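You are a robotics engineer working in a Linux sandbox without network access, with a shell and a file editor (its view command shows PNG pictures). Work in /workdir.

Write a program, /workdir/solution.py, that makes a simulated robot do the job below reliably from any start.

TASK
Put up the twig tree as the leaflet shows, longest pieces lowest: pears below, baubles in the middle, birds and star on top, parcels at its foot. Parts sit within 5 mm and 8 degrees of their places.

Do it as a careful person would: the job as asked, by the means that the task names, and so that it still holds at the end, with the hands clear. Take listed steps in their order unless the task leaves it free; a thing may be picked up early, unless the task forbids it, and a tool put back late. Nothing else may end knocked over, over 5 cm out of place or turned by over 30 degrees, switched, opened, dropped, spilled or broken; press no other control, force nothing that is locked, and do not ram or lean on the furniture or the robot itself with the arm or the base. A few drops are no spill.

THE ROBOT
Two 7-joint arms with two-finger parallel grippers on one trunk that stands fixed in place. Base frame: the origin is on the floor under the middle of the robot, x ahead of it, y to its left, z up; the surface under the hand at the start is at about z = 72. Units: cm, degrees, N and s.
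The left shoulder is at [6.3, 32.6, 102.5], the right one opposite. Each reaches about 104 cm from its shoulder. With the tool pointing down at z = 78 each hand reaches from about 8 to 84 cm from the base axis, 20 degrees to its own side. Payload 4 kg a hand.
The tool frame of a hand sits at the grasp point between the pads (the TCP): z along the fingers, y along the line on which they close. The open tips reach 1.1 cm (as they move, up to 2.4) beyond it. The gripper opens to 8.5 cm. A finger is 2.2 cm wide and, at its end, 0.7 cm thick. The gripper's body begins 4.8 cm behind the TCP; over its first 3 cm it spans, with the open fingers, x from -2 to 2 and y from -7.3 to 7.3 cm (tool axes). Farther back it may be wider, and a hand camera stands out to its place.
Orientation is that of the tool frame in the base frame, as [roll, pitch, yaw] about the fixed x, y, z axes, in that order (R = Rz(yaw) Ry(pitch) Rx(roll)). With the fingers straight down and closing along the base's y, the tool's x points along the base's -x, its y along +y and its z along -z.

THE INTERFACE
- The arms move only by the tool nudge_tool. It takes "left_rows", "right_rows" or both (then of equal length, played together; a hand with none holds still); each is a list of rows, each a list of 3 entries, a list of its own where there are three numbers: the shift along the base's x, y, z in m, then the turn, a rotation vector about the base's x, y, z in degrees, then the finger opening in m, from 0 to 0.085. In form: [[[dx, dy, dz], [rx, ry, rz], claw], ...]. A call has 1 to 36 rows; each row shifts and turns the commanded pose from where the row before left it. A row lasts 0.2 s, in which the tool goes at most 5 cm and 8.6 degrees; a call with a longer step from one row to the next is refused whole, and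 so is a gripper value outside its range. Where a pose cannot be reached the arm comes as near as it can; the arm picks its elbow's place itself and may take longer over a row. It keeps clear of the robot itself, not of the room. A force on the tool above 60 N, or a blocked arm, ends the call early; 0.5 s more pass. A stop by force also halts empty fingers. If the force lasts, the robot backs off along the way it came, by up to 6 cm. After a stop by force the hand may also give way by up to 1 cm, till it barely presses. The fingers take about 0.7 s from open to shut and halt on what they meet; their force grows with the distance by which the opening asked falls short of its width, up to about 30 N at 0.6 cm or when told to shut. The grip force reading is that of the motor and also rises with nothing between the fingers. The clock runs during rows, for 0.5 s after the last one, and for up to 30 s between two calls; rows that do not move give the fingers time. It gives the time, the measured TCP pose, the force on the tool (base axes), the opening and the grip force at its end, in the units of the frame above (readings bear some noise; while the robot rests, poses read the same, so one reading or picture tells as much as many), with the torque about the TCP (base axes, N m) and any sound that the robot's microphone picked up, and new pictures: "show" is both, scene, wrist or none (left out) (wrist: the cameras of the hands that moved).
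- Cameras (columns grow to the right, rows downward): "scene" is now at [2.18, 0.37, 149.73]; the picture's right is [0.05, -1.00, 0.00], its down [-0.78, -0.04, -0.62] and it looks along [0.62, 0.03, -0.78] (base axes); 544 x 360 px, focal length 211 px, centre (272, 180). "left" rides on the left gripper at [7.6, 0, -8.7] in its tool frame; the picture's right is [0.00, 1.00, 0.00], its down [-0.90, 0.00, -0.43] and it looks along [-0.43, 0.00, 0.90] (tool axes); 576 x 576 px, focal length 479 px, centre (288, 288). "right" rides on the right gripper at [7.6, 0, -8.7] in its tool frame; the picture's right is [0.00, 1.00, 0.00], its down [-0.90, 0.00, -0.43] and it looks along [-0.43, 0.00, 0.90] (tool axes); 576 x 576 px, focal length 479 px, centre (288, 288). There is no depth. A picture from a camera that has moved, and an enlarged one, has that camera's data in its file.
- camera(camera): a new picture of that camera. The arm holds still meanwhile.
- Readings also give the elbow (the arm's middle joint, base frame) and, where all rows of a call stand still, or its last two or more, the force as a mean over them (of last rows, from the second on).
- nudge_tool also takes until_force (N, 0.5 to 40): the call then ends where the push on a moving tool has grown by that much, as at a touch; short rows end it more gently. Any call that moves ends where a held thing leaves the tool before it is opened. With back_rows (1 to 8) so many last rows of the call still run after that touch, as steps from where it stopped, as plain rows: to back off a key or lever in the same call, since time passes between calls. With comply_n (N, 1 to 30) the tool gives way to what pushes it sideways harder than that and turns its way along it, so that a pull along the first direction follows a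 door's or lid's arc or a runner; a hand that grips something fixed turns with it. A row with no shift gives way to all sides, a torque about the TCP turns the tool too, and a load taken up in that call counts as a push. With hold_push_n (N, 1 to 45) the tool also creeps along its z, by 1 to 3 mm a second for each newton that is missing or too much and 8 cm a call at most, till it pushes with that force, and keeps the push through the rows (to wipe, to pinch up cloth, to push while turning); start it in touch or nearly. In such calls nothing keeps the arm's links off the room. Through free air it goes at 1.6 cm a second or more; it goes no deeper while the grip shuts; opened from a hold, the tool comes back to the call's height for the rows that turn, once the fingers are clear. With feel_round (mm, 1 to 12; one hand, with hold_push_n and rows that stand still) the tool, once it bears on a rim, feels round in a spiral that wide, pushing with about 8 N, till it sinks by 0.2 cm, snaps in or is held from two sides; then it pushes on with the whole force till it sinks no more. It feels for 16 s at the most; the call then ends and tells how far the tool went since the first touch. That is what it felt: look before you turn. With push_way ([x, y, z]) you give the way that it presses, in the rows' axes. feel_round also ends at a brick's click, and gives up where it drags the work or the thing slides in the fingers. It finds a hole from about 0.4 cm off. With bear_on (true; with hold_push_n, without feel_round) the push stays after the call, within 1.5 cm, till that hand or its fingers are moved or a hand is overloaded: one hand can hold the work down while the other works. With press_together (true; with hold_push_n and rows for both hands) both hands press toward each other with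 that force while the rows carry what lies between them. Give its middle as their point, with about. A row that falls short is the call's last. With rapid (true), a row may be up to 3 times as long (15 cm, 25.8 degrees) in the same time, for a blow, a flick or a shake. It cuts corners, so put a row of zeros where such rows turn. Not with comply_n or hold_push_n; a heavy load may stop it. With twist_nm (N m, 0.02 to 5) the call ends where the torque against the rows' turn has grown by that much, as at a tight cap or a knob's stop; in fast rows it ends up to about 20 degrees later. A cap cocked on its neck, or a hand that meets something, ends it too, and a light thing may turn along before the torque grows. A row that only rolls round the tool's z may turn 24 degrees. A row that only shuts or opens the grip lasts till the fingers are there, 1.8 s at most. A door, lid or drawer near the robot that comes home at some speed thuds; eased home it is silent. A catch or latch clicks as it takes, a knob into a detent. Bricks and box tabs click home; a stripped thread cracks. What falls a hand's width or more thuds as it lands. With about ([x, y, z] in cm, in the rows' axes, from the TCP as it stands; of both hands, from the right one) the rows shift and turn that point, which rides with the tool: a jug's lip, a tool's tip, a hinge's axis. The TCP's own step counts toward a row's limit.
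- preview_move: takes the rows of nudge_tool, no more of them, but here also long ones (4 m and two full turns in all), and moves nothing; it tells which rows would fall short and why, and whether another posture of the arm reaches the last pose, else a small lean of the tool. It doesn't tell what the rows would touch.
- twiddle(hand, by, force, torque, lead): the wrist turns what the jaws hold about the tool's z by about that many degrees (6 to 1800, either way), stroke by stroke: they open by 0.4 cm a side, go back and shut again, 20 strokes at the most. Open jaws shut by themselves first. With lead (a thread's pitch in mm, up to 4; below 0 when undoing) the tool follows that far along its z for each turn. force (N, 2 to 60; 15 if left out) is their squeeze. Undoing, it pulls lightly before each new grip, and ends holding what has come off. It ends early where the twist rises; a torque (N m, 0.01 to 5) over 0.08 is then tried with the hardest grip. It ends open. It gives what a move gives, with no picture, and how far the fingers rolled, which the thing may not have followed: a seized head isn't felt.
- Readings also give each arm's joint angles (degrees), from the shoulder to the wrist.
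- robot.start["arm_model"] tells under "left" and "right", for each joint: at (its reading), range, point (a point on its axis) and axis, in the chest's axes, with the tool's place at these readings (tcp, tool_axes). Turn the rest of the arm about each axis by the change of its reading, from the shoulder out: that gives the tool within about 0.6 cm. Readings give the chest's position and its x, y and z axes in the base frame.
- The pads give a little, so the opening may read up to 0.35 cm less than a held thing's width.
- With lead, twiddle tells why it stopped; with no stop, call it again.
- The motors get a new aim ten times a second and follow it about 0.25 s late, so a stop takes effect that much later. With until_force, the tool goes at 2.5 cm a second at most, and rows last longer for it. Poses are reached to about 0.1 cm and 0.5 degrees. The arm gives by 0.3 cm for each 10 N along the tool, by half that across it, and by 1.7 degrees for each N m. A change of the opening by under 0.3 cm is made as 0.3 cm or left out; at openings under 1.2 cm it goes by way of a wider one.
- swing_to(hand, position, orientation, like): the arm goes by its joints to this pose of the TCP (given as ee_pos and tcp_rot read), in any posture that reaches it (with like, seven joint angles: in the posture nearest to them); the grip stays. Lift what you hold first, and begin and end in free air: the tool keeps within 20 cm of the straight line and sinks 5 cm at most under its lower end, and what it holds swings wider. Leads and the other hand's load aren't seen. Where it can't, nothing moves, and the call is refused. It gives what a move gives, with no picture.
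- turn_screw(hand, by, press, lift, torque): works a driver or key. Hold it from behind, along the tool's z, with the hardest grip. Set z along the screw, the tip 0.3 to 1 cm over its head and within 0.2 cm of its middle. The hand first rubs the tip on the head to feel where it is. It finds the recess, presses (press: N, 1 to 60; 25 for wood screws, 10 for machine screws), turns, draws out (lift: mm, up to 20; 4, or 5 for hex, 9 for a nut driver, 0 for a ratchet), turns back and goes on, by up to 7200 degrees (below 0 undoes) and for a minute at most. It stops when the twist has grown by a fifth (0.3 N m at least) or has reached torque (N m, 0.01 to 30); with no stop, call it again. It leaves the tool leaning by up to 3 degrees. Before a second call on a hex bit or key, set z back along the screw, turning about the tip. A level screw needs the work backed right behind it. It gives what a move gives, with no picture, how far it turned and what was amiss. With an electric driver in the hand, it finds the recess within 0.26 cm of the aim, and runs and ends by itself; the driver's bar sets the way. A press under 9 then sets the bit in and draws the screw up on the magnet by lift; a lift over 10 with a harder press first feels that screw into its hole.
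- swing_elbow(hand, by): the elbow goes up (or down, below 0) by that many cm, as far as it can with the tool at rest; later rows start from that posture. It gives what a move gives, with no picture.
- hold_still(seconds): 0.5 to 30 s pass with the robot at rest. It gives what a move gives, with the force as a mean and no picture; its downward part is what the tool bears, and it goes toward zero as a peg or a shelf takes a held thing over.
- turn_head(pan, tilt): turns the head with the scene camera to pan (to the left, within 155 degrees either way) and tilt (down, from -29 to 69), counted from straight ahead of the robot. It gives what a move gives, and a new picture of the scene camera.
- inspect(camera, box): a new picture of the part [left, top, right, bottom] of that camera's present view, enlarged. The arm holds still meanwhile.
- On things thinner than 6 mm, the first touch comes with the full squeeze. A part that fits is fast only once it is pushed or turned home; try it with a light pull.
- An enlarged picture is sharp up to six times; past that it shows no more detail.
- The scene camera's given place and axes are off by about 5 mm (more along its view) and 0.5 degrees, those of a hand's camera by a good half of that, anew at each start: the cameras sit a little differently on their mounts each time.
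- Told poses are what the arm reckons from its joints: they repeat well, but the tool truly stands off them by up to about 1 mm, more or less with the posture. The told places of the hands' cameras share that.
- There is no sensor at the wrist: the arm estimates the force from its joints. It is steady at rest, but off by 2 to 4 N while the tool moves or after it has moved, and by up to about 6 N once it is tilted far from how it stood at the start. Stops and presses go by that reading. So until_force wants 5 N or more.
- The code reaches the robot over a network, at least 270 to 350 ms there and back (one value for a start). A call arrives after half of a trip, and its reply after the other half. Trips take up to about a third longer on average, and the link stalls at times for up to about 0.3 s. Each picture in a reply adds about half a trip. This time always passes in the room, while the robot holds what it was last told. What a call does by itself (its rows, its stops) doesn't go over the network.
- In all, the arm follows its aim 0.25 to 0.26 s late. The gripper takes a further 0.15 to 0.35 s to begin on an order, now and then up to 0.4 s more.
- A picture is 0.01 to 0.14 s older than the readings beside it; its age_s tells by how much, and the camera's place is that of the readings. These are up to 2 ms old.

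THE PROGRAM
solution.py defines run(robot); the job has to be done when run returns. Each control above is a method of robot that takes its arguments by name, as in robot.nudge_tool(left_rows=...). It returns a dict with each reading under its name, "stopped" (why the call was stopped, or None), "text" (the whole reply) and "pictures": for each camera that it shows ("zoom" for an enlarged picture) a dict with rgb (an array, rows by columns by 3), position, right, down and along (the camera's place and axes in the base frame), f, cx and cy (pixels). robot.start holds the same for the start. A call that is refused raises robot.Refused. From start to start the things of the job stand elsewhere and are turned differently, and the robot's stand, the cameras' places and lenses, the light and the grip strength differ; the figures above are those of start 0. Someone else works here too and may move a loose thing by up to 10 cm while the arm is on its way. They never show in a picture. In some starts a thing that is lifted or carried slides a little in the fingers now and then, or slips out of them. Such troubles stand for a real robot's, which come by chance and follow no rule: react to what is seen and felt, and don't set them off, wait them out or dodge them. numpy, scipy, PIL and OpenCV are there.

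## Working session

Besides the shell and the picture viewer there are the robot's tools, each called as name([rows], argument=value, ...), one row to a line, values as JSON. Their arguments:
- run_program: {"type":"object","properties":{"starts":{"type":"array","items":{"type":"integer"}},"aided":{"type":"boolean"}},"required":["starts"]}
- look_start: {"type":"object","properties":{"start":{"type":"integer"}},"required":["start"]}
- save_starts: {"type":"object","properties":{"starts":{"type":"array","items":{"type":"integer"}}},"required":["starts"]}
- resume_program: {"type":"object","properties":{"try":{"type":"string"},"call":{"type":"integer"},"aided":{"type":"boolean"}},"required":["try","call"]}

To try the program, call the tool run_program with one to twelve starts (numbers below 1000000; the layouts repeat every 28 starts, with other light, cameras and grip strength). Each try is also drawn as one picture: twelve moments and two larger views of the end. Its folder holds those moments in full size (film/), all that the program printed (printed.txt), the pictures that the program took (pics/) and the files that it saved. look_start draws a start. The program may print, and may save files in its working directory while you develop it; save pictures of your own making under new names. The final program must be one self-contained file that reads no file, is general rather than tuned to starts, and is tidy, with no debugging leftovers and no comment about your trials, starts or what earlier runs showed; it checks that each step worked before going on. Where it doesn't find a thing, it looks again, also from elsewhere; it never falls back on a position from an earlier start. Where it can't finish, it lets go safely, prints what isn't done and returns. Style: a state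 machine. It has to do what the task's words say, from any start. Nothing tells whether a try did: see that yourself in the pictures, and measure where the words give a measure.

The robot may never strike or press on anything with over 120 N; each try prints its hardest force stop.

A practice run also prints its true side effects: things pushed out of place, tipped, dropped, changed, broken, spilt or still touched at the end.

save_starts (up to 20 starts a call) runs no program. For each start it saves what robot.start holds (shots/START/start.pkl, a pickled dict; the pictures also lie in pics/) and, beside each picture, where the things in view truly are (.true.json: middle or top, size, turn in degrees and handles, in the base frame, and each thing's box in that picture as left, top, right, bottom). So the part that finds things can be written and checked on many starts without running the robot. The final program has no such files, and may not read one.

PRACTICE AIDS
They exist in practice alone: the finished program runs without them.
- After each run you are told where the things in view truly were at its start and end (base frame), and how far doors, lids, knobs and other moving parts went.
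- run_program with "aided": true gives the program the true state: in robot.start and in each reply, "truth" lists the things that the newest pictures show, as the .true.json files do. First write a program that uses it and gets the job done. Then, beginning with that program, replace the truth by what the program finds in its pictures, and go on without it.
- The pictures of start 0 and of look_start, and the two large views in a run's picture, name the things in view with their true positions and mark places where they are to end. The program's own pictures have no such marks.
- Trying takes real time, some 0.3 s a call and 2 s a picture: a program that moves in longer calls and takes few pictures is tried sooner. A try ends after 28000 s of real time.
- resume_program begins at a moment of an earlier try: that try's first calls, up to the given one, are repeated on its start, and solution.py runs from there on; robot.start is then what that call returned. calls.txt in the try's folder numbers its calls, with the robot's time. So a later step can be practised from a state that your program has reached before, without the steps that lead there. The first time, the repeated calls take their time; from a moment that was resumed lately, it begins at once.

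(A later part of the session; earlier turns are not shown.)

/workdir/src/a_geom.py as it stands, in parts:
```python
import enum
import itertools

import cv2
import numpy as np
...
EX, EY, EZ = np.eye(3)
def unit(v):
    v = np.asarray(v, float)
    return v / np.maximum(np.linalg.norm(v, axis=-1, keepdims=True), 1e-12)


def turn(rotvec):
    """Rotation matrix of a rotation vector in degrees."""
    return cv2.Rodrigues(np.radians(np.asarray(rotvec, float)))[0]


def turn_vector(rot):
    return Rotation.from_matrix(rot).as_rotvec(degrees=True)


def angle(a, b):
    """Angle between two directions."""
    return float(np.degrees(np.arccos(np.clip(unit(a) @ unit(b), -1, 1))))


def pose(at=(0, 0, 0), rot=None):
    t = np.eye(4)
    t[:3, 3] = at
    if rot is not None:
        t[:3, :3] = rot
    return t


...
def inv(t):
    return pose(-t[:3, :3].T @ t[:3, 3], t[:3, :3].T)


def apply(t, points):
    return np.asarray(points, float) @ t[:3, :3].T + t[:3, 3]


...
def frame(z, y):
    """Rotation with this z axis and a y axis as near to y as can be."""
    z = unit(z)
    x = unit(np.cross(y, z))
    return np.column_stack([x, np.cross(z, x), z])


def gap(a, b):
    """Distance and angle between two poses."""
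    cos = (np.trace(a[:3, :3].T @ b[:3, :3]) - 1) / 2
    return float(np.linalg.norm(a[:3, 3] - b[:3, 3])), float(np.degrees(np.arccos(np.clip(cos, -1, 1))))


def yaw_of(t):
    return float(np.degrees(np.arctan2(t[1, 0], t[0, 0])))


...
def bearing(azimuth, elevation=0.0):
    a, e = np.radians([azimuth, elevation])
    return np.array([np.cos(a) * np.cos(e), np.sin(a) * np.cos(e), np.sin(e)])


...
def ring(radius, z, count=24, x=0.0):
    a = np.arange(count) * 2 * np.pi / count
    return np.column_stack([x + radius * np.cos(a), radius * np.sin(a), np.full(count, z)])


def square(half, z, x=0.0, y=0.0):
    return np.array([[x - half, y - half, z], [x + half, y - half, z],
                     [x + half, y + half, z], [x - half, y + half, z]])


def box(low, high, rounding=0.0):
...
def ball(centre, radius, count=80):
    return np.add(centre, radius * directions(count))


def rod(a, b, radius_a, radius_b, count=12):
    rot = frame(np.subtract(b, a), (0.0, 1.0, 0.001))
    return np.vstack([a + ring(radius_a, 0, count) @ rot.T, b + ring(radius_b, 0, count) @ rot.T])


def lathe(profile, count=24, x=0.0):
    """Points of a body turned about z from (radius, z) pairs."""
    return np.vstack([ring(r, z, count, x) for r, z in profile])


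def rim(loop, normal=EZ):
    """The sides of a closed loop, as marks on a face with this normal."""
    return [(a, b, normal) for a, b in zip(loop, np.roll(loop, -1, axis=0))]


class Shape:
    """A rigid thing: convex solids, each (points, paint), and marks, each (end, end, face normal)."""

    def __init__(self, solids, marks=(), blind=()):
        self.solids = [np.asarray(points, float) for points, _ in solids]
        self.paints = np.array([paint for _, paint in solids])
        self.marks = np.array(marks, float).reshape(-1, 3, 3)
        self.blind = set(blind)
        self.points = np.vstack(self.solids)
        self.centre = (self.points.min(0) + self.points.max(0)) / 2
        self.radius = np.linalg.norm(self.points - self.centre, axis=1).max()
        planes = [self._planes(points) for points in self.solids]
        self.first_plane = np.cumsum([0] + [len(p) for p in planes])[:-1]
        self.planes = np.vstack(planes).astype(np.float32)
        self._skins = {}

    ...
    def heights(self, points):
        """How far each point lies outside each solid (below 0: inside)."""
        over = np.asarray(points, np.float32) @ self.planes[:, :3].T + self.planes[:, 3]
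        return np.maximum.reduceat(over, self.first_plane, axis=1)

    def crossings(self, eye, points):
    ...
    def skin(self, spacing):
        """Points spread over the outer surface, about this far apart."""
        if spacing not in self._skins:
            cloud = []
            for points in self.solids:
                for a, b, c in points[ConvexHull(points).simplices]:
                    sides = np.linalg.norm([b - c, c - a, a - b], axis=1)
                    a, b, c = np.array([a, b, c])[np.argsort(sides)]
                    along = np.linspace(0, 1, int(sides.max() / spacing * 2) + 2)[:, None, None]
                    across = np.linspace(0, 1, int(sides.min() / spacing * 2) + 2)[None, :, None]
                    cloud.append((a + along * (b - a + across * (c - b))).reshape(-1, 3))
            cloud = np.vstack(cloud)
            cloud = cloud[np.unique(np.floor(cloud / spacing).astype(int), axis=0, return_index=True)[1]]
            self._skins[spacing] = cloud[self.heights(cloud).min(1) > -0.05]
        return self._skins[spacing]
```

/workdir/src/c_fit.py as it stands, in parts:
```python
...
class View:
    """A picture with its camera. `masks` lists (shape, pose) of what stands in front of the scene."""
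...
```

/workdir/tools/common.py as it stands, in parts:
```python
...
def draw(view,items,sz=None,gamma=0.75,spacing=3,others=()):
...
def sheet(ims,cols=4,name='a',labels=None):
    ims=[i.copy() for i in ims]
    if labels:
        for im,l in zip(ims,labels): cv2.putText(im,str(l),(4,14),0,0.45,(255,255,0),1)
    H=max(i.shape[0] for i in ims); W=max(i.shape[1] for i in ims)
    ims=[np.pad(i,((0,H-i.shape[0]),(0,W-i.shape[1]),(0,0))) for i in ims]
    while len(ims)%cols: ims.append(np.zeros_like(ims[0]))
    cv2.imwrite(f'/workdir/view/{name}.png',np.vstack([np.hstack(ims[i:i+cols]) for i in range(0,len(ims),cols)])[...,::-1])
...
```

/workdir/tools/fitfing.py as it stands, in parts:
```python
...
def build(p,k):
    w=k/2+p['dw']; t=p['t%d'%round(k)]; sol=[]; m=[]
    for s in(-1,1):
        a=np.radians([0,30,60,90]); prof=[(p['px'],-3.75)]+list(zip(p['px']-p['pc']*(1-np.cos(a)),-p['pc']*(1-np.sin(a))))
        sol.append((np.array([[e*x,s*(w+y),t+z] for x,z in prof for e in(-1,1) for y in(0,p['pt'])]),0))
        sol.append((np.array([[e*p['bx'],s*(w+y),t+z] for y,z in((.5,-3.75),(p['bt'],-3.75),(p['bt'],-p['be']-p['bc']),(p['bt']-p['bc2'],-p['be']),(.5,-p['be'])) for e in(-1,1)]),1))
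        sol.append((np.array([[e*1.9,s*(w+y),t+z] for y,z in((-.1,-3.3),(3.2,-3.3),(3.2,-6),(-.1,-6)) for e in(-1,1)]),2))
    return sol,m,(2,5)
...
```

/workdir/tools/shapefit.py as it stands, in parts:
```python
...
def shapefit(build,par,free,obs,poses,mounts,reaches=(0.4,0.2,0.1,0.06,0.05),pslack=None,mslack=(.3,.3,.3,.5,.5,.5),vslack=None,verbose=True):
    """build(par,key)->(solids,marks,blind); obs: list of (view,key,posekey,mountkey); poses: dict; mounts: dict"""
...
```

```bash
cd /workdir; cat > src/b_kit.py <<'E'
# ---------------------------------------------------------------------------
# The shapes of the kit and of the gripper. A part's origin is the face it is seated on, z is up.
# ---------------------------------------------------------------------------

TABLE = 72.0
PLAIN, BARK, GOLD, WHITE, RED, BLUE, PURPLE, GREEN, WOOD, BLACK = range(10)
RECESSES = [(-4.8, -3.0), (0.0, -5.6), (4.8, -3.0)]


def peg(half, length):
    """A square peg with a chamfered end: its solid and its marks."""
    corners = square(half, 0.25 - length)
    solid = np.vstack([square(half, 0), corners, square(half - 0.11, -length)])
    return (solid, WHITE), [(c * [1, 1, 0], c, unit(c * [1, 1, 0])) for c in corners]


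def base_shape():
    solids = [(lathe([(8.2, 0), (8.2, 1.4)], 48), BLACK), (lathe([(8.1, 1.4), (8.1, 2.0)], 48), GREEN),
              (lathe([(2.1, 2.0), (2.4, 3.8)], 32), WHITE), (lathe([(2.6, 3.8), (2.6, 5.2)], 32), WHITE)]
    marks = rim(ring(8.1, 2.0, 48)) + rim(ring(2.6, 5.2, 32)) + rim(square(0.52, 5.2))
    for x, y in RECESSES:
        marks += rim(square(1.27, 2.0, x, y))
    return Shape(solids, marks)


def trunk_shape(height):
    end = np.array([2.0 * EX + 0.96 * bearing(a) for a in range(-90, 91, 30)])
    top = np.vstack([end, -end]) + height * EZ
    foot, creases = peg(0.5, 1.6)
    solids = [(np.vstack([top, top - 1.8 * EZ]), BARK), (lathe([(0.92, 0), (0.92, height - 1.8)], 12), BARK), foot]
    sockets = rim(square(0.52, height)) + rim(square(0.32, height, 2.0)) + rim(square(0.32, height, -2.0))
    return Shape(solids, rim(top) + sockets + creases)


def twig_bends(length):
    return np.array([[0, 0, 0.8], [0.39 * length, 0, 1.0], [0.8 * length, 0, 1.72], [length, 0, 2.7]])


def branch_shape(length):
    bends = twig_bends(length)
    foot, creases = peg(0.3, 1.8)
    solids = [(box((-0.7, -0.65, 0), (0.7, 0.65, 1.5), 0.2), BARK), foot,
              (lathe([(0.41, 2.6), (0.71, 3.3)], 16, length), GOLD),
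              (lathe([(0.25, 3.3), (0.25, 4.15), (0.09, 4.4)], 10, length), GOLD)]
    solids += [(rod(a, b, 0.35, 0.35, 10), BARK) for a, b in zip(bends, bends[1:])]
    for fork, berry in ((bends[1], bends[1] + [1.3, 1.4, 0.5]), (bends[2], bends[2] + [1.27, -1.4, 0.5])):
        solids += [(rod(fork, berry, 0.16, 0.16, 6), BARK), (ball(berry, 0.26, 24), WHITE)]
    return Shape(solids, rim(ring(0.71, 3.3, 16, length)) + creases, frail=range(7, 11))


def star_shape():
    foot, creases = peg(0.5, 1.6)
    solids = [foot, (lathe([(0.9, 0), (0.63, 0.5)], 16), GOLD), (lathe([(0.63, 0.5), (0.59, 2), (0.32, 4.2)], 16), GOLD)]
    for ray in range(0, 360, 72):
        corners = [(0, 0, 0.6), (ray - 36, 1.0, 0.5), (ray + 36, 1.0, 0.5), (ray, 2.2, 0.15)]
        solids.append(([5.2 * EZ + r * turn(EY * a) @ EZ + s * t * EY for a, r, t in corners for s in (-1, 1)], GOLD))
    return Shape(solids, creases)


def hollow_foot(radius):
    return rim(ring(radius, 0), -EZ) + rim(ring(0.5, 0), -EZ) + rim(ring(0.3, 0.25, 12), -EZ)


def pear_shape():
    return Shape([(lathe([(0.8, 0), (1.24, 0.4), (1.39, 1.0), (1.24, 1.6), (0.69, 2.5)]), GOLD),
                  (lathe([(0.69, 2.5), (0.55, 3.0), (0.3, 3.3)], 16), GOLD),
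                  (lathe([(0.1, 3.3), (0.1, 3.8)], 6), BARK)], hollow_foot(0.8))


def bauble_shape():
    profile = [(0.75, 0), (1.15, 0.45), (1.31, 1.05), (1.14, 1.65), (0.84, 2.05), (0.44, 2.27), (0.05, 2.33)]
    return Shape([(lathe(profile), BLUE)], hollow_foot(0.75))


def bird_shape():
    tail = [(x, s * half, z + t) for x, z, half in ((-0.8, 1.45, 0.45), (-2.0, 2.25, 0.45))
            for s in (-1, 1) for t in (-0.15, 0.15)]
    return Shape([(lathe([(0.77, 0), (1.03, 0.45), (1.06, 0.9), (1.03, 1.3), (0.86, 1.7), (0.42, 2.07)]), RED),
                  (ball((0.71, 0, 2.2), 0.6), RED), (tail, RED),
                  (rod(np.array([1.2, 0, 2.2]), np.array([1.78, 0, 2.2]), 0.2, 0.02, 6), GOLD)], hollow_foot(0.77))


def parcel_shape(paint):
    bow = [(ball(corner, 0.29, 20), GOLD) for corner in square(0.29, 2.4)]
    marks = rim(square(1.18, 2.4))
    for rot in (turn(EZ * a) for a in range(0, 360, 90)):
        for y in (-0.224, 0.224):
            marks += [(rot @ (0.6, y, 2.4), rot @ (1.2, y, 2.4), EZ), (rot @ (1.2, y, 0), rot @ (1.2, y, 2.4), rot @ EX)]
    return Shape([(box((-1.2, -1.2, 0), (1.2, 1.2, 2.4), 0.04), paint)] + bow, marks)


def finger_tip(width):
    """How far the finger tips reach beyond the TCP at this opening."""
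    return np.sqrt(5.66 ** 2 - (width / 2 - 0.6) ** 2) - 3.16


def finger_pair(width, corners):
    """Both fingers' copies of a solid, from (half breadth, out from the pad's face, back from the tip)."""
    return [([(e * x, s * (width / 2 + y), finger_tip(width) - z) for x, y, z in corners for e in (-1, 1)], BLACK)
            for s in (-1, 1)]


def pads(width):
    edge = [(1.1, 3.75), (1.1, 0.5), (1.03, 0.25), (0.85, 0.07), (0.6, 0)]
    return finger_pair(width, [(x, y, z) for x, z in edge for y in (0, 0.66)])


@functools.cache
def finger_shape(width):
    """The fingers as their own camera sees them."""
    backing = [(0.69, y, z) for y, z in ((0.5, 3.75), (1.35, 3.75), (1.35, 1.13), (1.15, 0.64), (0.5, 0.64))]
    knuckle = [(1.9, y, z) for y in (-0.1, 3.2) for z in (3.3, 6.0)]
    return Shape(pads(width) + finger_pair(width, backing) + finger_pair(width, knuckle), blind=(4, 5))


@functools.cache
def gripper_shape(width):
    """The whole hand, a little ample behind the fingers."""
    backing = [(0.75, 0.6, 0.6), (0.75, 1.25, 0.6), (0.75, 1.45, 1.1), (1.45, 0.1, 3.75), (1.45, 3.3, 4.4),
               (1.45, 0.1, 5.0)]
    inward, outward, back = 0.6 - width / 2, 7.1 - width / 2, finger_tip(width) + 9.3
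    links = [(2.1, 0, 3.6), (2.1, 3.4, 4.4), (2.1, inward, back), (2.1, outward, back), (2.1, outward, back - 3.3)]
    palm = [(x, s * y, z) for x in (-2.1, 2.1) for s in (-1, 1) for y, z in ((2.3, -4.6), (4.4, -8), (4.4, -10.2))]
    body = [palm, lathe([(4.2, -9.9), (4.2, -20)], 10), box((3, -1.7, -13), (10.3, 1.7, -8.72)),
            box((3, -5, -16.6), (8, 5, -13.2)), box((-5.6, -1.7, -12.3), (-2.5, 1.7, -7.6))]
    return Shape(pads(width) + finger_pair(width, backing) + finger_pair(width, links) + [(b, BLACK) for b in body])


def gripper(width):
    return gripper_shape(round(float(np.clip(width, 0, 8.5)), 1))


E
python3 - <<'E'
import re
p='/workdir/src/a_geom.py'; s=open(p).read()
s=s.replace("import enum\nimport itertools\n","import enum\nimport functools\nimport itertools\n")
s=s.replace('''    """A rigid thing: convex solids, each (points, paint), and marks, each (end, end, face normal)."""

    def __init__(self, solids, marks=(), blind=()):''','''    """A rigid thing: convex solids, each (points, paint), and marks, each (end, end, face normal).

    The `blind` solids cover what is behind them but show no edges; the `frail` ones give way to a touch.
    """

    def __init__(self, solids, marks=(), blind=(), frail=()):''')
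s=s.replace('''        self.points = np.vstack(self.solids)
''','''        self.firm = [k for k in range(len(solids)) if k not in frail]
        self.points = np.vstack(self.solids)
        self.firm_points = np.vstack([self.solids[k] for k in self.firm])
''')
s=s.replace('''        """How far each point lies outside each solid (below 0: inside)."""
        over = np.asarray(points, np.float32) @ self.planes[:, :3].T + self.planes[:, 3]
        return np.maximum.reduceat(over, self.first_plane, axis=1)
''','''        """How far each point lies outside the firm solids, at least (below 0: inside)."""
        over = self.planes[:, :3] @ np.asarray(points, np.float32).T + self.planes[:, 3:]
        ends = np.r_[self.first_plane, len(over)]
        return np.min([over[ends[k]:ends[k + 1]].max(0) for k in self.firm], axis=0)
''')
s=s.replace('''            for points in self.solids:
                for a, b, c in''','''            for points in (self.solids[k] for k in self.firm):
                for a, b, c in''')
s=s.replace("cloud[self.heights(cloud).min(1) > -0.05]","cloud[self.heights(cloud) > -0.05]")
open(p,'w').write(s)
E
cat > src/e_arm.py <<'E'
# ---------------------------------------------------------------------------
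# The arms: kinematics, and the robot's controls.
# ---------------------------------------------------------------------------

UPPER_ARM, FOREARM, WRIST_TO_TCP = 42.08, 31.43, 30.95
JOINT_LOW = np.array([-172, -123, -172, 14, -172, 10, -171])
JOINT_HIGH = np.array([172, 123, 172, 142, 172, 114, 171])
SWIVEL = 42.0
DOWN = np.diag([-1.0, 1.0, -1.0])
CAMERA = pose((7.6, 0, -8.63), frame((-0.431, 0, 0.902), (-0.902, 0, -0.431)))


class Trouble(Exception):
    """A step did not work out."""


class Arm:
    """One arm with its hand and camera. Joint angles are signed so that both arms share one model."""

    def __init__(self, robot, name):
        self.robot, self.name = robot, name
        self.side = 1 if name == "left" else -1
        self.signs = np.array([-self.side, 1, self.side, 1, self.side, 1, self.side])
        self.shoulder = np.array([6.0, 33.0 * self.side, 102.5])
        self.home = pose((33, 40 * self.side, 103), DOWN)
        self.mount = np.eye(4)
        self.other = self.load = None
        self.read(robot.start)
        self.opening = min(self.width, 8.5)

    def read(self, reply):
        def reading(key):
            return np.array(reply[f"{self.name}_{key}"], float)

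        self.tool = pose(reading("ee_pos"), Rotation.from_euler("xyz", reading("tcp_rot"), degrees=True).as_matrix())
        self.joints = reading("joint angles") * self.signs
        self.width, self.force = float(reading("width")), reading("wrist_force")

    def chain(self, joints):
        """The tool's pose, the places of shoulder, elbow and wrist, and the joints' axes."""
        rot, axes = np.eye(3), np.empty((7, 3))
        for k, (c, s) in enumerate(zip(np.cos(np.radians(joints)), np.sin(np.radians(joints)))):
            axes[k] = rot[:, 2 - k % 2]
            rot = rot @ np.array(((c, 0, s), (0, 1, 0), (-s, 0, c)) if k % 2 else ((c, -s, 0), (s, c, 0), (0, 0, 1)))
        elbow = self.shoulder + UPPER_ARM * axes[2]
        wrist = elbow + FOREARM * axes[4]
        return pose(wrist + WRIST_TO_TCP * axes[6], rot * [-1, -1, 1]), np.array([self.shoulder, elbow, wrist]), axes

    def swivel_axes(self, wrist):
        line = unit(wrist - self.shoulder)
        up = unit(EZ - line[..., 2:] * line)
        return line, up, self.side * np.cross(up, line)

    def swivel(self, joints):
        """How far the elbow leans outward from its highest place."""
        _, elbow, wrist = self.chain(joints)[1]
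        _, up, out = self.swivel_axes(wrist)
        return float(np.degrees(np.arctan2((elbow - self.shoulder) @ out, (elbow - self.shoulder) @ up)))

    def postures(self, tools, swivel=SWIVEL):
        """Joint angles for a stack of tool poses. Out of reach, the elbow's angle is 0."""
        def between(a, b, axis):
            return np.arctan2((np.cross(a, b) * axis).sum(-1), (a * b).sum(-1))

        tools = np.asarray(tools)
        hand = tools[..., :3, 2]
        wrist = tools[..., :3, 3] - WRIST_TO_TCP * hand
        span = np.linalg.norm(wrist - self.shoulder, axis=-1, keepdims=True).clip(12, UPPER_ARM + FOREARM - 1e-3)
        line, up, out = self.swivel_axes(wrist)
        along = (UPPER_ARM ** 2 - FOREARM ** 2 + span ** 2) / (2 * span)
        cos, sin, _ = bearing(swivel)
        upper = unit(along * line + np.sqrt(UPPER_ARM ** 2 - along ** 2) * (cos * up + sin * out))
        fore = unit(span * line - UPPER_ARM * upper)
        hinges = [unit(np.cross(a, b)) for a, b in ((EZ, upper), (upper, fore), (fore, hand))]
        return np.degrees(np.stack([
            between(EY, hinges[0], EZ), between(EZ, upper, hinges[0]), between(hinges[0], hinges[1], upper),
            between(upper, fore, hinges[1]), between(hinges[1], hinges[2], fore), between(fore, hand, hinges[2]),
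            between(hinges[2], -tools[..., :3, 1], hand)], -1))

    def ease(self, tools):
        """By how many degrees the joints stay clear of their limits, over the usual range of the elbow."""
        return np.min([joint_room(self.postures(tools, SWIVEL + more)) for more in (-10, 10)], axis=0)

    def follow(self, joints, path):
        """The postures along a path, as the robot picks them (least joint motion); None past a limit."""
        postures = []
        for target in path:
            for share in (0.5, 1.0):
                tool, knots, axes = self.chain(joints)
                levers = tool[:3, 3] - knots[[0, 0, 0, 1, 2, 2, 2]]
                jacobian = np.hstack([np.cross(axes, levers), axes]).T
                error = np.r_[target[:3, 3] - tool[:3, 3], cv2.Rodrigues(target[:3, :3] @ tool[:3, :3].T)[0][:, 0]]
                joints = joints + share * np.degrees(jacobian.T @ np.linalg.solve(jacobian @ jacobian.T, error))
            if joint_room(joints) < min(0, joint_room(self.joints) - 0.5):
                return None
            postures.append(joints)
        return postures

    def spine(self, joints):
        """Points along the arm's links, from the middle of the upper arm to the back of the hand."""
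        tool, (shoulder, elbow, wrist), _ = self.chain(joints)
        corners = [(shoulder + elbow) / 2, elbow, wrist, apply(tool, (0, 0, -20))]
        return np.vstack([np.linspace(a, b, n) for a, b, n in zip(corners, corners[1:], (5, 8, 4))])

    def call(self, control, **arguments):
        try:
            reply = getattr(self.robot, control)(**arguments)
        except self.robot.Refused as refusal:
            raise Trouble(f"{control} was refused: {refusal}") from refusal
        for arm in (self, self.other):
            if f"{arm.name}_ee_pos" in reply:
                arm.read(reply)
        return reply

    def play(self, path, start=None, **options):
        """Runs through these poses, a row each. Returns why the robot stopped early, or None."""
        poses = [self.tool if start is None else start] + list(path)
        rows = [[((b[:3, 3] - a[:3, 3]) / 100).tolist(), turn_vector(b[:3, :3] @ a[:3, :3].T).tolist(),
                 self.opening / 100] for a, b in zip(poses, poses[1:])]
        for k in range(0, len(rows), 36):
            stopped = self.call("nudge_tool", **{f"{self.name}_rows": rows[k:k + 36]}, **options)["stopped"]
            if stopped:
                return stopped
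        return None

    def slide(self, target, step=2.0, **options):
        """Goes straight to a pose."""
        return self.play(glide(self.tool, target, step, min(8.0, 4 * step)), **options)

    def grip(self, opening):
        self.opening = float(np.clip(opening, 0, 8.5))
        self.play([self.tool])

    def swing(self, target):
        """Goes to a pose by its joints, to end in the usual posture."""
        self.call("swing_to", hand=self.name, position=target[:3, 3].tolist(),
                  orientation=Rotation.from_matrix(target[:3, :3]).as_euler("xyz", degrees=True).tolist(),
                  like=(self.postures(target) * self.signs).tolist())

    def set_elbow(self, swivel):
        rise = self.chain(self.postures(self.tool, swivel))[1][1, 2] - self.chain(self.joints)[1][1, 2]
        if abs(rise) > 1:
            self.call("swing_elbow", hand=self.name, by=float(rise))

    def masks(self):
        """This arm as (shape, pose), for what it hides in a picture."""
        tool, (_, elbow, wrist), _ = self.chain(self.joints)
        links = [(rod(elbow, wrist, 6, 5.5, 8), BLACK), (rod(wrist, apply(tool, (0, 0, -20)), 5.5, 4.5, 8), BLACK)]
        return [(gripper(self.width), self.tool), (Shape(links), np.eye(4))]

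    def picture(self, target=None, radius=0.0):
        """A picture from this hand, enlarged to show `radius` around the target if one is given."""
        zoom, lens = 1, self.robot.start["pictures"][self.name]
        size = len(lens["rgb"])
        if target is not None:
            local = apply(inv(self.tool @ CAMERA @ self.mount), target)
            zoom = max([1] + [z for z in (1.5, 2, 3, 4) if size / z > 2 * radius * lens["f"] / local[2]])
        if zoom > 1:
            side = int(size / zoom)
            corner = np.clip(size / 2 + lens["f"] * local[:2] / local[2] - side / 2, 0, size - side).astype(int)
            shot = self.call("inspect", camera=self.name, box=[*corner.tolist(), *(corner + side).tolist()])
            picture = shot["pictures"]["zoom"]
        else:
            picture = self.call("camera", camera=self.name)["pictures"][self.name]
        view = View(picture, self.mount, self, [(gripper(self.width), self.tool)] + self.other.masks())
        view.tool, view.width = self.tool, self.width
        DEV.view(view)  #D
        return view


def joint_room(joints):
    return np.minimum(joints - JOINT_LOW, JOINT_HIGH - joints).min(-1)


def swing_and_roll(a, b):
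    """The turn from pose a to pose b: the swing of the z axis (a rotation vector), and the roll about it."""
    swing = unit(np.cross(a[:3, 2], b[:3, 2])) * angle(a[:3, 2], b[:3, 2])
    return swing, yaw_of((turn(swing) @ a[:3, :3]).T @ b[:3, :3])


def glide(a, b, step=4.0, turn_step=8.0, laps=0):
    """Poses on the straight way from a to b, with `laps` more full turns about the tool's axis."""
    swing, roll = swing_and_roll(a, b)
    roll += 360 * laps
    shift = b[:3, 3] - a[:3, 3]
    count = int(max(np.linalg.norm(shift) / step, np.hypot(np.linalg.norm(swing), roll) / turn_step)) + 1
    return [pose(a[:3, 3] + t * shift, turn(t * swing) @ a[:3, :3] @ turn(t * roll * EZ))
            for t in np.arange(1, count + 1) / count]


E
cat > tools/build.py <<'E'
"""python3 tools/build.py [final] [extra files...] -> solution.py"""
import sys,glob,re
args=sys.argv[1:]; final='final' in args; args=[a for a in args if a!='final']
text=''.join(open(f).read().rstrip('\n')+'\n\n\n' for f in sorted(glob.glob('/workdir/src/[a-z]_*.py')))
if final: text=''.join(l for l in text.splitlines(True) if not l.rstrip().endswith('#D'))
else: text+=open('/workdir/tools/dev.py').read()+'\n'+''.join(open(a).read()+'\n' for a in args)
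text=text.rstrip('\n')+'\n'
compile(text,'solution.py','exec'); open('/workdir/solution.py','w').write(text); print(len(text.splitlines()),'lines')
E
cat > tools/dev.py <<'E'
import pickle,time,traceback
np.set_printoptions(precision=2,suppress=True,linewidth=200)
def show(T): return np.r_[T[:3,3],turn_vector(T[:3,:3])]
class Dev:
    def __init__(s): s.out=None; s.n=0; s.clock=0; s.calls=0; s.on=True
    def log(s,*a):
        if not s.on: return
        if s.out is None: s.out=open('out.txt','w'); s.t0=time.time()
        print(f'[{s.calls} {s.clock:.0f}s r{time.time()-s.t0:.0f} c{time.process_time():.0f}]',*a,file=s.out,flush=True)
    def dump(s,rec):
        if not s.on: return
        with open('log.pkl','ab') as f: pickle.dump(rec,f)
    def view(s,v):
        v.n=s.n; s.n+=1; a=v.hand
        s.dump(('view',v.n,dict(call=s.calls,hand=a.name,told=v.told,mount=a.mount,f=v.f,centre=v.centre,tool=v.tool,width=v.width,otool=a.other.tool,owidth=a.other.width,ojoints=a.other.joints,joints=a.joints,jpg=cv2.imencode('.png',v.rgb)[1] if KEEP else None)))
KEEP=True
DEV=Dev()
_call=Arm.call
def _logged(self,control,**kw):
    r=_call(self,control,**kw); DEV.calls+=1; DEV.clock=r.get('clock',DEV.clock); DEV.reply=r
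    if r.get('stopped'): DEV.log('  stopped:',self.name,r['stopped'],self.force)
    for l in r.get('text','').split('\n'):
        if 'sound' in l.lower() or 'short' in l.lower(): DEV.log('  text:',l[:200])
    return r
Arm.call=_logged
E
cat > exp/e5.py <<'E'
def run(robot):
    L,R=Arm(robot,'left'),Arm(robot,'right'); L.other,R.other=R,L
    for a in (L,R):
        a.swing(a.home); DEV.log(a.name,a.joints,a.postures(a.tool,a.swivel(a.joints)),a.swivel(a.joints),gap(a.chain(a.joints)[0],a.tool))
    DEV.log(DEV.reply['text'])
    for a in (L,R):
        a.grip(3.0); a.picture(); a.grip(8.5)
        k=0
        for x in (28,42,55,66):
            for y in ((50,30,10) if k%2==0 else (10,30,50)):
                T=pose((x,y*a.side,100),turn(EY*-(8 if x>60 else 0))@DOWN)
                path=glide(a.tool,T); q=a.follow(a.joints,path)
                if q is None: DEV.log('no path',x,y); continue
                a.play(path); DEV.log(x,y,a.joints,a.joints-q[-1],round(a.swivel(a.joints)),a.tool[:3,3]-T[:3,3]); a.picture()
            k+=1
        a.slide(a.home,4); DEV.log('home',a.swivel(a.joints)); T=a.tool; a.set_elbow(SWIVEL); DEV.log('elbow',a.swivel(a.joints),gap(T,a.tool))
E
python3 tools/build.py exp/e5.py; df -h /workdir | tail -1; du -sh runs
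```

```text
779 lines
/dev/vda        252G  1.8G   80G   3% /
289M	runs
```

run_program(starts=[0,3])

```text
start 0: the program ran to its end; ended at 45 s after 22 calls; force stops 0; side effects: none; picture: runs/009_start0/film.png
truly, at the start (base frame, cm): tree base middle [64.8, 12.7, 74.6], turned -92.0 degrees; tiny parcel middle [53.6, -21.6, 73.2], turned 170.0 degrees; tiny parcel middle [48.6, -27.9, 73.2], turned -141.0 degrees; tiny parcel middle [48.5, -0.5, 73.2], turned -41.0 degrees; long trunk piece middle [72.3, 2.7, 73.0], turned 25.0 degrees; long branch middle [57.8, 28.0, 73.1], turned -173.0 degrees; tree pear middle [68.6, -17.8, 73.9], turned 125.0 degrees; long branch middle [70.7, 53.4, 73.1], turned 63.0 degrees; tree pear middle [69.5, -23.4, 73.9], turned -37.0 degrees; medium trunk piece middle [58.8, -5.7, 75.9], turned -86.0 degrees; medium branch middle [46.1, 14.8, 72.9], turned -110.0 degrees; tree bauble middle [85.5, -16.5, 73.2], turned -118.0 degrees; medium branch middle [83.6, 37.6, 73.3], turned -156.0 degrees; tree bauble middle [74.8, -17.3, 73.2], turned 82.0 degrees; short trunk piece middle [66.1, -5.1, 75.2], turned -86.0 degrees; short branch middle [67.4, 27.8, 73.1], turned -58.0 degrees
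truly, at the end (base frame, cm): tree base middle [64.8, 12.7, 74.6], turned -92.0 degrees; tiny parcel middle [53.6, -21.6, 73.2], turned 170.0 degrees; tiny parcel middle [48.6, -27.9, 73.2], turned -141.0 degrees; tiny parcel middle [48.5, -0.5, 73.2], turned -41.0 degrees; long trunk piece middle [72.3, 2.7, 73.0], turned 25.0 degrees; long branch middle [57.8, 28.0, 73.1], turned -173.0 degrees; tree pear middle [68.6, -17.8, 73.9], turned 125.0 degrees; long branch middle [70.7, 53.4, 73.1], turned 63.0 degrees; tree pear middle [69.5, -23.4, 73.9], turned -37.0 degrees; medium trunk piece middle [58.8, -5.7, 75.9], turned -86.0 degrees; medium branch middle [46.1, 14.8, 72.9], turned -110.0 degrees; tree bauble middle [74.8, -17.3, 73.2], turned 82.0 degrees; short trunk piece middle [66.1, -5.1, 75.2], turned -86.0 degrees; short branch middle [67.4, 27.8, 73.1], turned -58.0 degrees; tree bird middle [66.1, -29.0, 73.4], turned -8.0 degrees; tree star middle [80.7, -4.1, 77.1], turned -86.0 degrees

start 3: the program ran to its end; ended at 49 s after 22 calls; force stops 0; side effects: none; picture: runs/009_start3/film.png
truly, at the start (base frame, cm): tree base middle [47.3, -8.0, 74.6], turned -3.0 degrees; tiny parcel middle [43.7, -24.0, 73.2], turned 122.0 degrees; tiny parcel middle [68.4, -53.2, 73.2], turned -160.0 degrees; tiny parcel middle [54.7, -34.9, 73.2], turned 168.0 degrees; long trunk piece middle [71.9, -25.5, 76.6], turned -90.0 degrees; long branch middle [54.6, 5.3, 73.1], turned -15.0 degrees; tree pear middle [69.3, -36.5, 73.9], turned -101.0 degrees; long branch middle [55.6, 26.3, 73.1], turned 94.0 degrees; tree pear middle [70.3, -45.0, 73.9], turned 135.0 degrees; medium trunk piece middle [51.2, -26.7, 75.3],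 turned -91.0 degrees; medium branch middle [77.1, 5.1, 72.9], turned 57.0 degrees; medium branch middle [57.5, -14.4, 73.3], turned 83.0 degrees; tree bauble middle [85.8, -40.8, 73.2], turned -58.0 degrees; short trunk piece middle [72.8, -15.1, 74.6], turned -20.0 degrees; short branch middle [43.6, 2.6, 73.1], turned -70.0 degrees; tree bird middle [73.9, -38.0, 73.4], turned -74.0 degrees
truly, at the end (base frame, cm): tree base middle [47.3, -8.0, 74.6], turned -3.0 degrees; tiny parcel middle [43.7, -24.0, 73.2], turned 122.0 degrees; tiny parcel middle [68.4, -53.2, 73.2], turned -160.0 degrees; tiny parcel middle [54.7, -34.9, 73.2], turned 168.0 degrees; long trunk piece middle [71.9, -25.5, 76.6], turned -90.0 degrees; long branch middle [54.6, 5.3, 73.1], turned -15.0 degrees; tree pear middle [69.3, -36.5, 73.9], turned -101.0 degrees; long branch middle [55.6, 26.3, 73.1], turned 94.0 degrees; tree pear middle [70.3, -45.0, 73.9], turned 135.0 degrees; medium trunk piece middle [51.2, -26.7, 75.3], turned -91.0 degrees; medium branch middle [77.1, 5.1, 72.9], turned 57.0 degrees; tree bauble middle [80.0, -31.5, 73.2], turned -86.0 degrees; medium branch middle [57.5, -14.4, 73.3], turned 83.0 degrees; short trunk piece middle [72.8, -15.1, 74.6], turned -20.0 degrees; short branch middle [43.6, 2.6, 73.1], turned -70.0 degrees; tree bird middle [73.9, -38.0, 73.4], turned -74.0 degrees
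```

```bash
cd /workdir; cat runs/009_start0/out.txt | cut -c1-220 | head -70; cat runs/009_start0/pics/006_left.json; cat > tools/load.py <<'E'
exec(open('/workdir/tools/common.py').read()); exec(open('/workdir/tools/shapefit.py').read())
class FakeRobot:
    class Refused(Exception): pass
    def __init__(s,n=3): s.start=pickle.load(open(f'/workdir/shots/{n}/start.pkl','rb'))
def arms(n=3):
    r=FakeRobot(n); L,R=Arm(r,'left'),Arm(r,'right'); L.other,R.other=R,L; return {'left':L,'right':R}
ARMS=arms()
def records(d):
    out=[]
    with open(f'/workdir/runs/{d}/log.pkl','rb') as f:
        while True:
            try: out.append(pickle.load(f))
            except EOFError: return out
def mkview(r,mount=None):
    a=ARMS[r['hand']]; o=a.other; o.joints,o.tool,o.width=r['ojoints'],r['otool'],r['owidth']; T=r['told']
    v=View(dict(rgb=cv2.imdecode(r['jpg'],1),position=T[:3,3],along=T[:3,2],down=T[:3,1],f=r['f'],cx=r['centre'][0]+.5,cy=r['centre'][1]+.5),r['mount'] if mount is None else mount,a,[(gripper(r['width']),r['tool'])]+o.masks())
    v.tool,v.width=r['tool'],r['width']; return v
def views_of(d): return [mkview(r[2]) for r in records(d) if r[0]=='view']
E
cat > /tmp/t.py <<'E'
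exec(open('/workdir/tools/load.py').read())
V=views_of('009_start0'); sheet([draw(v,[],310,gamma=1) for v in V[1:13]+V[14:]],6)
E
python3 /tmp/t.py
```

```text
[1 11s r0 c1] left [  88.1   30.7 -106.1  110.6   30.    80.3  154. ] [  91.54   30.23 -111.12  112.04   28.48   81.07  152.61] 45.09102251014808 (1.937548123364946, 0.08899599731591364)
[2 15s r2 c1] right [ -87.9   31.4  106.3  110.5  -30.2   80.6 -153.8] [ -91.2    30.91  111.28  112.01  -28.77   81.36 -152.31] 46.11976408146744 (1.9378811154667923, 0.06651133083338738)
[2 15s r2 c1] clock: 14.8
left_ee_pos: [32.99, 39.97, 103.0]
left_tcp_rot: [179.8, 0.0, -180.0]
left_wrist_force: [-0.6, -1.1, 2.7]
left_torque: [0.27, 0.04, 0.1]
left_width: 8.53
left_grasp_force: 0.2
left_joint angles: [-88.1, 30.7, -106.1, 110.6, 30.0, 80.3, 154.0]
left_elbow: [5.29, 53.99, 139.0]
right_ee_pos: [33.01, -39.95, 102.98]
right_tcp_rot: [179.8, 0.0, -179.8]
right_wrist_force: [1.1, 1.8, -2.1]
right_torque: [-0.12, 0.27, 0.05]
right_width: 8.53
right_grasp_force: 0.1
right_joint angles: [-87.9, 31.4, -106.3, 110.5, 30.2, 80.6, 153.8]
right_elbow: [5.4, -54.41, 138.72]
chest position: [-0.0, 0.02, 102.5]
chest axes: [[1.0, 0.0, 0.0], [0.0, 1.0, 0.0], [0.0, 0.0, 1.0]]
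head pan, tilt: [2.7, 51.4]
[6 21s r7 c1] 28 50 [ 101.8   44.7 -110.7  114.8   41.1   85.8  160.1] [-4.59  3.61  2.5  -1.69  3.7   1.8  -2.09] 64 [ 0.03  0.01 -0.03]
[8 25s r9 c1] 28 30 [  86.3   24.2 -116.3  122.    22.7   70.6  140.1] [-5.05  1.    7.11 -1.47  2.34 -0.36  1.32] 35 [0.01 0.04 0.02]
[10 27s r12 c1] 28 10 [  77.8  -12.8 -109.6  109.2  -13.    67.   153. ] [ 1.65 -2.78  4.25 -1.58 -2.89  1.5   6.74] -16 [ 0.01 -0.05  0.01]
[11 27s r13 c1] no path 42 10
[11 27s r13 c1] no path 42 30
[11 27s r13 c1] no path 42 50
[11 27s r13 c1] no path 55 50
[11 27s r13 c1] no path 55 30
[11 27s r13 c1] no path 55 10
[11 27s r13 c1] no path 66 10
[11 27s r13 c1] no path 66 30
[11 27s r13 c1] no path 66 50
[12 31s r15 c1] home 43.14697621871739
[12 31s r15 c1] elbow 43.14697621871739 (0.0, 0.0)
[16 36s r19 c1] 28 50 [-102.    44.6  110.8  115.   -41.1   85.6 -160. ] [ 4.16  3.17 -2.61 -1.49 -3.49  1.29  1.79] 64 [-0.03 -0.02 -0.01]
[18 39s r21 c1] 28 30 [ -86.1   23.2  116.1  122.   -22.5   70.6 -139.9] [ 5.39  0.08 -7.35 -1.47 -2.21 -0.32 -1.  ] 33 [-0.06  0.07 -0.05]
[20 41s r23 c1] 28 10 [ -77.9  -12.7  109.3  109.2   13.3   66.9 -153.3] [-1.82 -2.58 -4.4  -1.6   3.07  1.42 -6.89] -16 [0.08 0.02 0.06]
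[21 41s r24 c1] no path 42 10
[21 41s r24 c1] no path 42 30
[21 41s r24 c1] no path 42 50
[21 41s r24 c1] no path 55 50
[21 41s r24 c1] no path 55 30
[21 41s r24 c1] no path 55 10
[21 41s r24 c1] no path 66 10
[21 41s r24 c1] no path 66 30
[21 41s r24 c1] no path 66 50
[22 44s r26 c1] home 43.76222462770963
[22 44s r26 c1] elbow 43.76222462770963 (0.0, 0.0)
{"position": [25.3, 39.91, 111.6], "right": [0.0, 1.0, 0.0034], "down": [0.9024, -0.0015, 0.4311], "along": [0.4311, 0.003, -0.9023], "f": 478.6, "cx": 288.0, "cy": 288.0, "age_s": 0.038}
```

View /workdir/view/a.png

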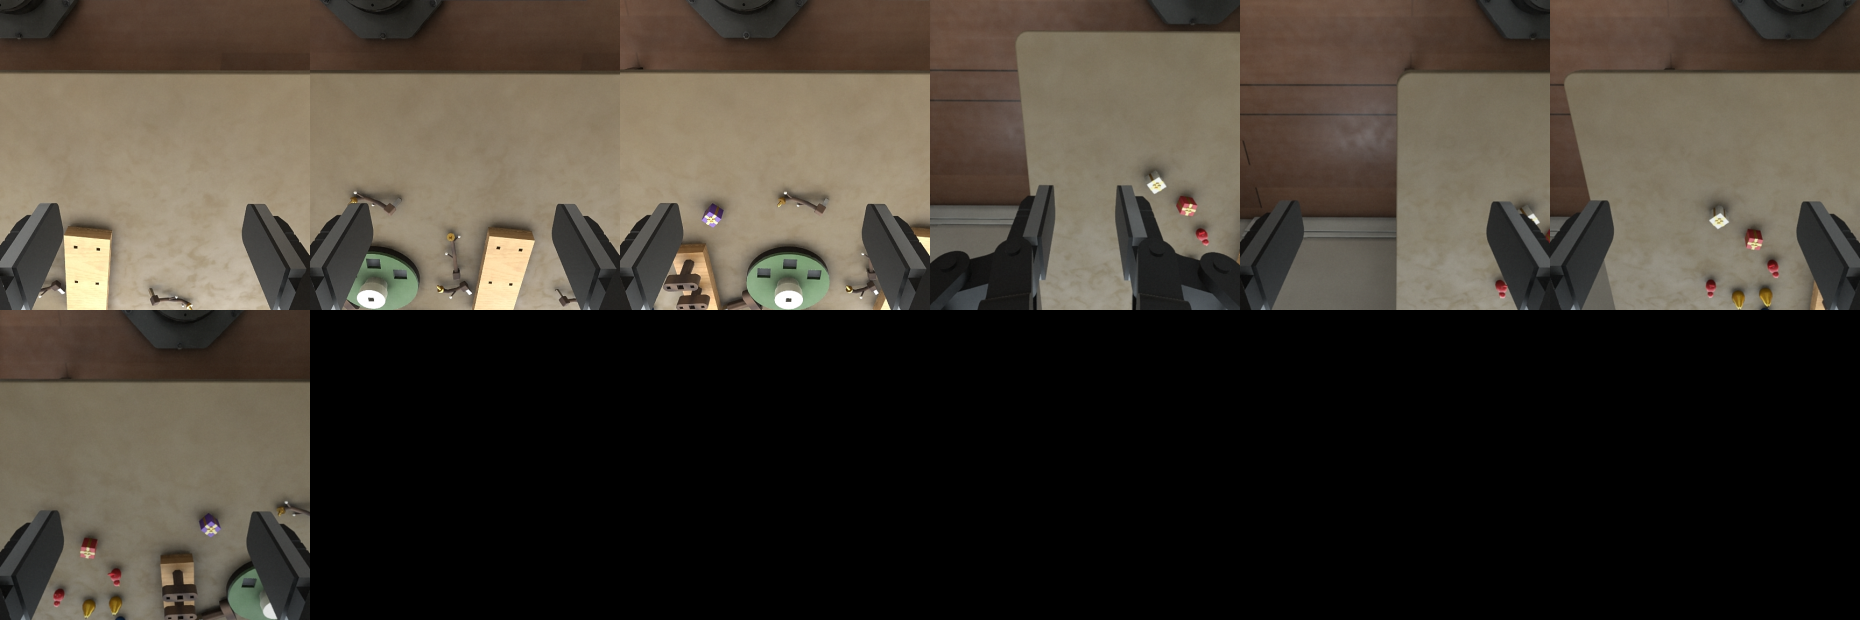

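```bash
cd /workdir; python3 - <<'E'
p='/workdir/src/e_arm.py'; s=open(p).read()
s=s.replace('''    """One arm with its hand and camera. Joint angles are signed so that both arms share one model."""
''','''    """One arm with its hand and camera."""
''')
s=s.replace('''        self.signs = np.array([-self.side, 1, self.side, 1, self.side, 1, self.side])
        self.shoulder = np.array([6.0, 33.0 * self.side, 102.5])
        self.home = pose((33, 40 * self.side, 103), DOWN)
''','''        model = robot.start["arm_model"][name]
        chest = pose(robot.start["chest position"], np.transpose(robot.start["chest axes"]))
        self.rest_joints = np.array(model["at"], float)
        self.rest_points, self.rest_axes = apply(chest, model["point"]), unit(model["axis"]) @ chest[:3, :3].T
        self.rest_tool = chest @ pose(model["tcp"], frame(model["tool_axes"][2], model["tool_axes"][1]))
        self.skews = np.cross(np.eye(3), self.rest_axes[:, None])
        self.shoulder = self.rest_points[1]
        self.home = pose((40, 42 * self.side, 100), DOWN)
''')
s=s.replace('''reading("joint angles") * self.signs''','''reading("joint angles")''')
a=s.index('        """The tool\'s pose, the places'); b=s.index('    def swivel_axes')
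s=s[:a]+'''        """The tool's pose, and a point on each joint's axis, and those axes."""
        change = np.radians(joints - self.rest_joints)[:, None, None]
        links = np.tile(np.eye(4), (7, 1, 1))
        links[:, :3, :3] += np.sin(change) * self.skews + (1 - np.cos(change)) * self.skews @ self.skews
        links[:, :3, 3] = self.rest_points - (links[:, :3, :3] @ self.rest_points[..., None])[..., 0]
        for k in range(1, 7):
            links[k] = links[k - 1] @ links[k]
        points = (links[:, :3, :3] @ self.rest_points[..., None])[..., 0] + links[:, :3, 3]
        return links[6] @ self.rest_tool, points, (links[:, :3, :3] @ self.rest_axes[..., None])[..., 0]

'''+s[b:]
s=s.replace("_, elbow, wrist = self.chain(joints)[1]\n","elbow, wrist = self.chain(joints)[1][[3, 5]]\n")
s=s.replace('''        """Joint angles for a stack of tool poses. Out of reach, the elbow's angle is 0."""''','''        """Joint angles, to a few degrees, for a stack of tool poses. Out of reach, the elbow's angle is 0."""''')
s=s.replace('''        return np.degrees(np.stack([
''','''        return [-self.side, 1, self.side, 1, self.side, 1, self.side] * np.degrees(np.stack([
''')
s=s.replace('''                tool, knots, axes = self.chain(joints)
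                levers = tool[:3, 3] - knots[[0, 0, 0, 1, 2, 2, 2]]
                jacobian = np.hstack([np.cross(axes, levers), axes]).T''','''                tool, points, axes = self.chain(joints)
                jacobian = np.hstack([np.cross(axes, tool[:3, 3] - points), axes]).T''')
s=s.replace('''        tool, (shoulder, elbow, wrist), _ = self.chain(joints)
        corners = [(shoulder + elbow) / 2, elbow, wrist, apply(tool, (0, 0, -20))]''','''        tool, points, _ = self.chain(joints)
        corners = [points[2], points[3], points[5], apply(tool, (0, 0, -20))]''')
s=s.replace("like=(self.postures(target) * self.signs).tolist())","like=self.postures(target).tolist())")
s=s.replace('''    def set_elbow(self, swivel):
        rise = self.chain(self.postures(self.tool, swivel))[1][1, 2] - self.chain(self.joints)[1][1, 2]
        if abs(rise) > 1:
            self.call("swing_elbow", hand=self.name, by=float(rise))
''','''    def set_elbow(self, joints):
        """Swings the elbow to where it is in this posture."""
        rise = self.chain(joints)[1][3, 2] - self.chain(self.joints)[1][3, 2]
        if abs(rise) > 1:
            self.call("swing_elbow", hand=self.name, by=float(rise))
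''')
s=s.replace('''        tool, (_, elbow, wrist), _ = self.chain(self.joints)
        links = [(rod(elbow, wrist, 6, 5.5, 8), BLACK), (rod(wrist, apply(tool, (0, 0, -20)), 5.5, 4.5, 8), BLACK)]''','''        elbow, wrist = self.chain(self.joints)[1][[3, 5]]
        links = [(rod(elbow, wrist, 6, 5.5, 8), BLACK), (rod(wrist, apply(self.tool, (0, 0, -20)), 5.5, 4.5, 8), BLACK)]''')
s=s.replace("SWIVEL = 42.0","SWIVEL = 55.0")
open(p,'w').write(s)
E
cat > /tmp/t.py <<'E'
exec(open('/workdir/tools/load.py').read())
np.set_printoptions(precision=0)
for h,a in ARMS.items():
    R=[r[2] for r in records('009_start0') if r[0]=='view' and r[2]['hand']==h]
    for r0,r1 in zip(R,R[1:]):
        JOINT_LOW[:]=-180; t=time.time(); p=glide(r0['tool'],r1['tool']); q=a.follow(r0['joints'],p); print(gap(a.chain(r0['joints'])[0],r0['tool']),q[-1]-r1['joints'],(time.time()-t)/len(p))
a=ARMS['left']
for P in ((40,42,100),(30,30,100),(40,0,85),(40,0,98),(32,0,90),(55,0,90),(50,30,76),(35,30,76),(65,30,76),(45,-15,76)):
    print(P,*[a.postures(pose(P,DOWN),s) for s in (30,55,80)])
for sw in (35,55,75):
  q=a.follow(a.postures(a.home,sw),[a.home]*2)[-1]; T=a.home; out=[]
  for P in ((42,10,100),(55,10,100),(55,50,100),(66,30,100),(50,30,76),(40,0,95),(65,40,78),(40,0,95),(35,20,76),(40,0,90),(40,42,100)):
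    G=pose(P,DOWN); q=a.follow(q,glide(T,G)); 
    if q is None: break
    q=q[-1]; T=G; out.append((round(a.swivel(q)),round(q[1]),round(q[5]),round(q[6])))
  print(sw,out)
E
python3 /tmp/t.py
```

```text
Traceback (most recent call last):
  File "/tmp/t.py", line 6, in <module>
    JOINT_LOW[:]=-180; t=time.time(); p=glide(r0['tool'],r1['tool']); q=a.follow(r0['joints'],p); print(gap(a.chain(r0['joints'])[0],r0['tool']),q[-1]-r1['joints'],(time.time()-t)/len(p))
                                                                                                                                                 ~^^^^
TypeError: 'NoneType' object is not subscriptable
```

```bash
cd /workdir; cat > /tmp/t2.py <<'E'
exec(open('/workdir/tools/load.py').read())
np.set_printoptions(precision=1)
a=ARMS['left']; R=[r[2] for r in records('009_start0') if r[0]=='view' and r[2]['hand']=='left']
for r in R: print(gap(a.chain(r['joints'])[0],r['tool']),r['joints'])
JOINT_LOW[:]=-1800; JOINT_HIGH[:]=1800
for r0,r1 in zip(R,R[1:]):
    print(np.array(a.follow(r0['joints'],glide(r0['tool'],r1['tool']))))
E
python3 /tmp/t2.py
```

```text
(55.67053776266503, 176.2573072773786) [  88.1   30.7 -106.1  110.6   30.    80.3  154. ]
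(54.48079812714628, 156.47565443921098) [ 101.8   44.7 -110.7  114.8   41.1   85.8  160.1]
(44.310929361575916, 172.70974117398342) [  86.3   24.2 -116.3  122.    22.7   70.6  140.1]
(62.290813529453054, 155.70790647251195) [  77.8  -12.8 -109.6  109.2  -13.    67.   153. ]
[[  12.   102.4 -171.4  178.5    9.6   96.8  -24.5]
 [-173.4  376.5 -265.5  290.8  -82.   317.4  124.6]
 [-224.7  368.1 -273.8  240.1   -0.3  277.5  159.1]]
[[  65.8   39.1 -287.5  146.2  -85.6   87.1  245. ]
 [ 104.5   44.5 -187.2  118.5  -19.4   99.5  248.6]
 [  86.6   28.5 -226.5  127.   -24.5   74.3  238.5]
 [  86.7   32.6 -231.   125.   -25.4   78.3  232.7]
 [  90.9   37.5 -230.8  124.8  -28.6   82.3  229.3]]
[[  -9.    96.2 -155.6  147.     3.4  128.2   45.8]
 [   1.4   81.6 -156.3  119.4   34.4  134.8   28.1]
 [   7.    82.4 -153.   118.8   39.9  135.2   27.5]
 [  11.8   82.9 -150.6  116.3   44.7  136.2   27.6]
 [  16.4   83.6 -148.7  113.3   49.7  137.5   28.4]
 [  20.9   84.5 -147.3  109.9   55.1  139.    29.8]]
```

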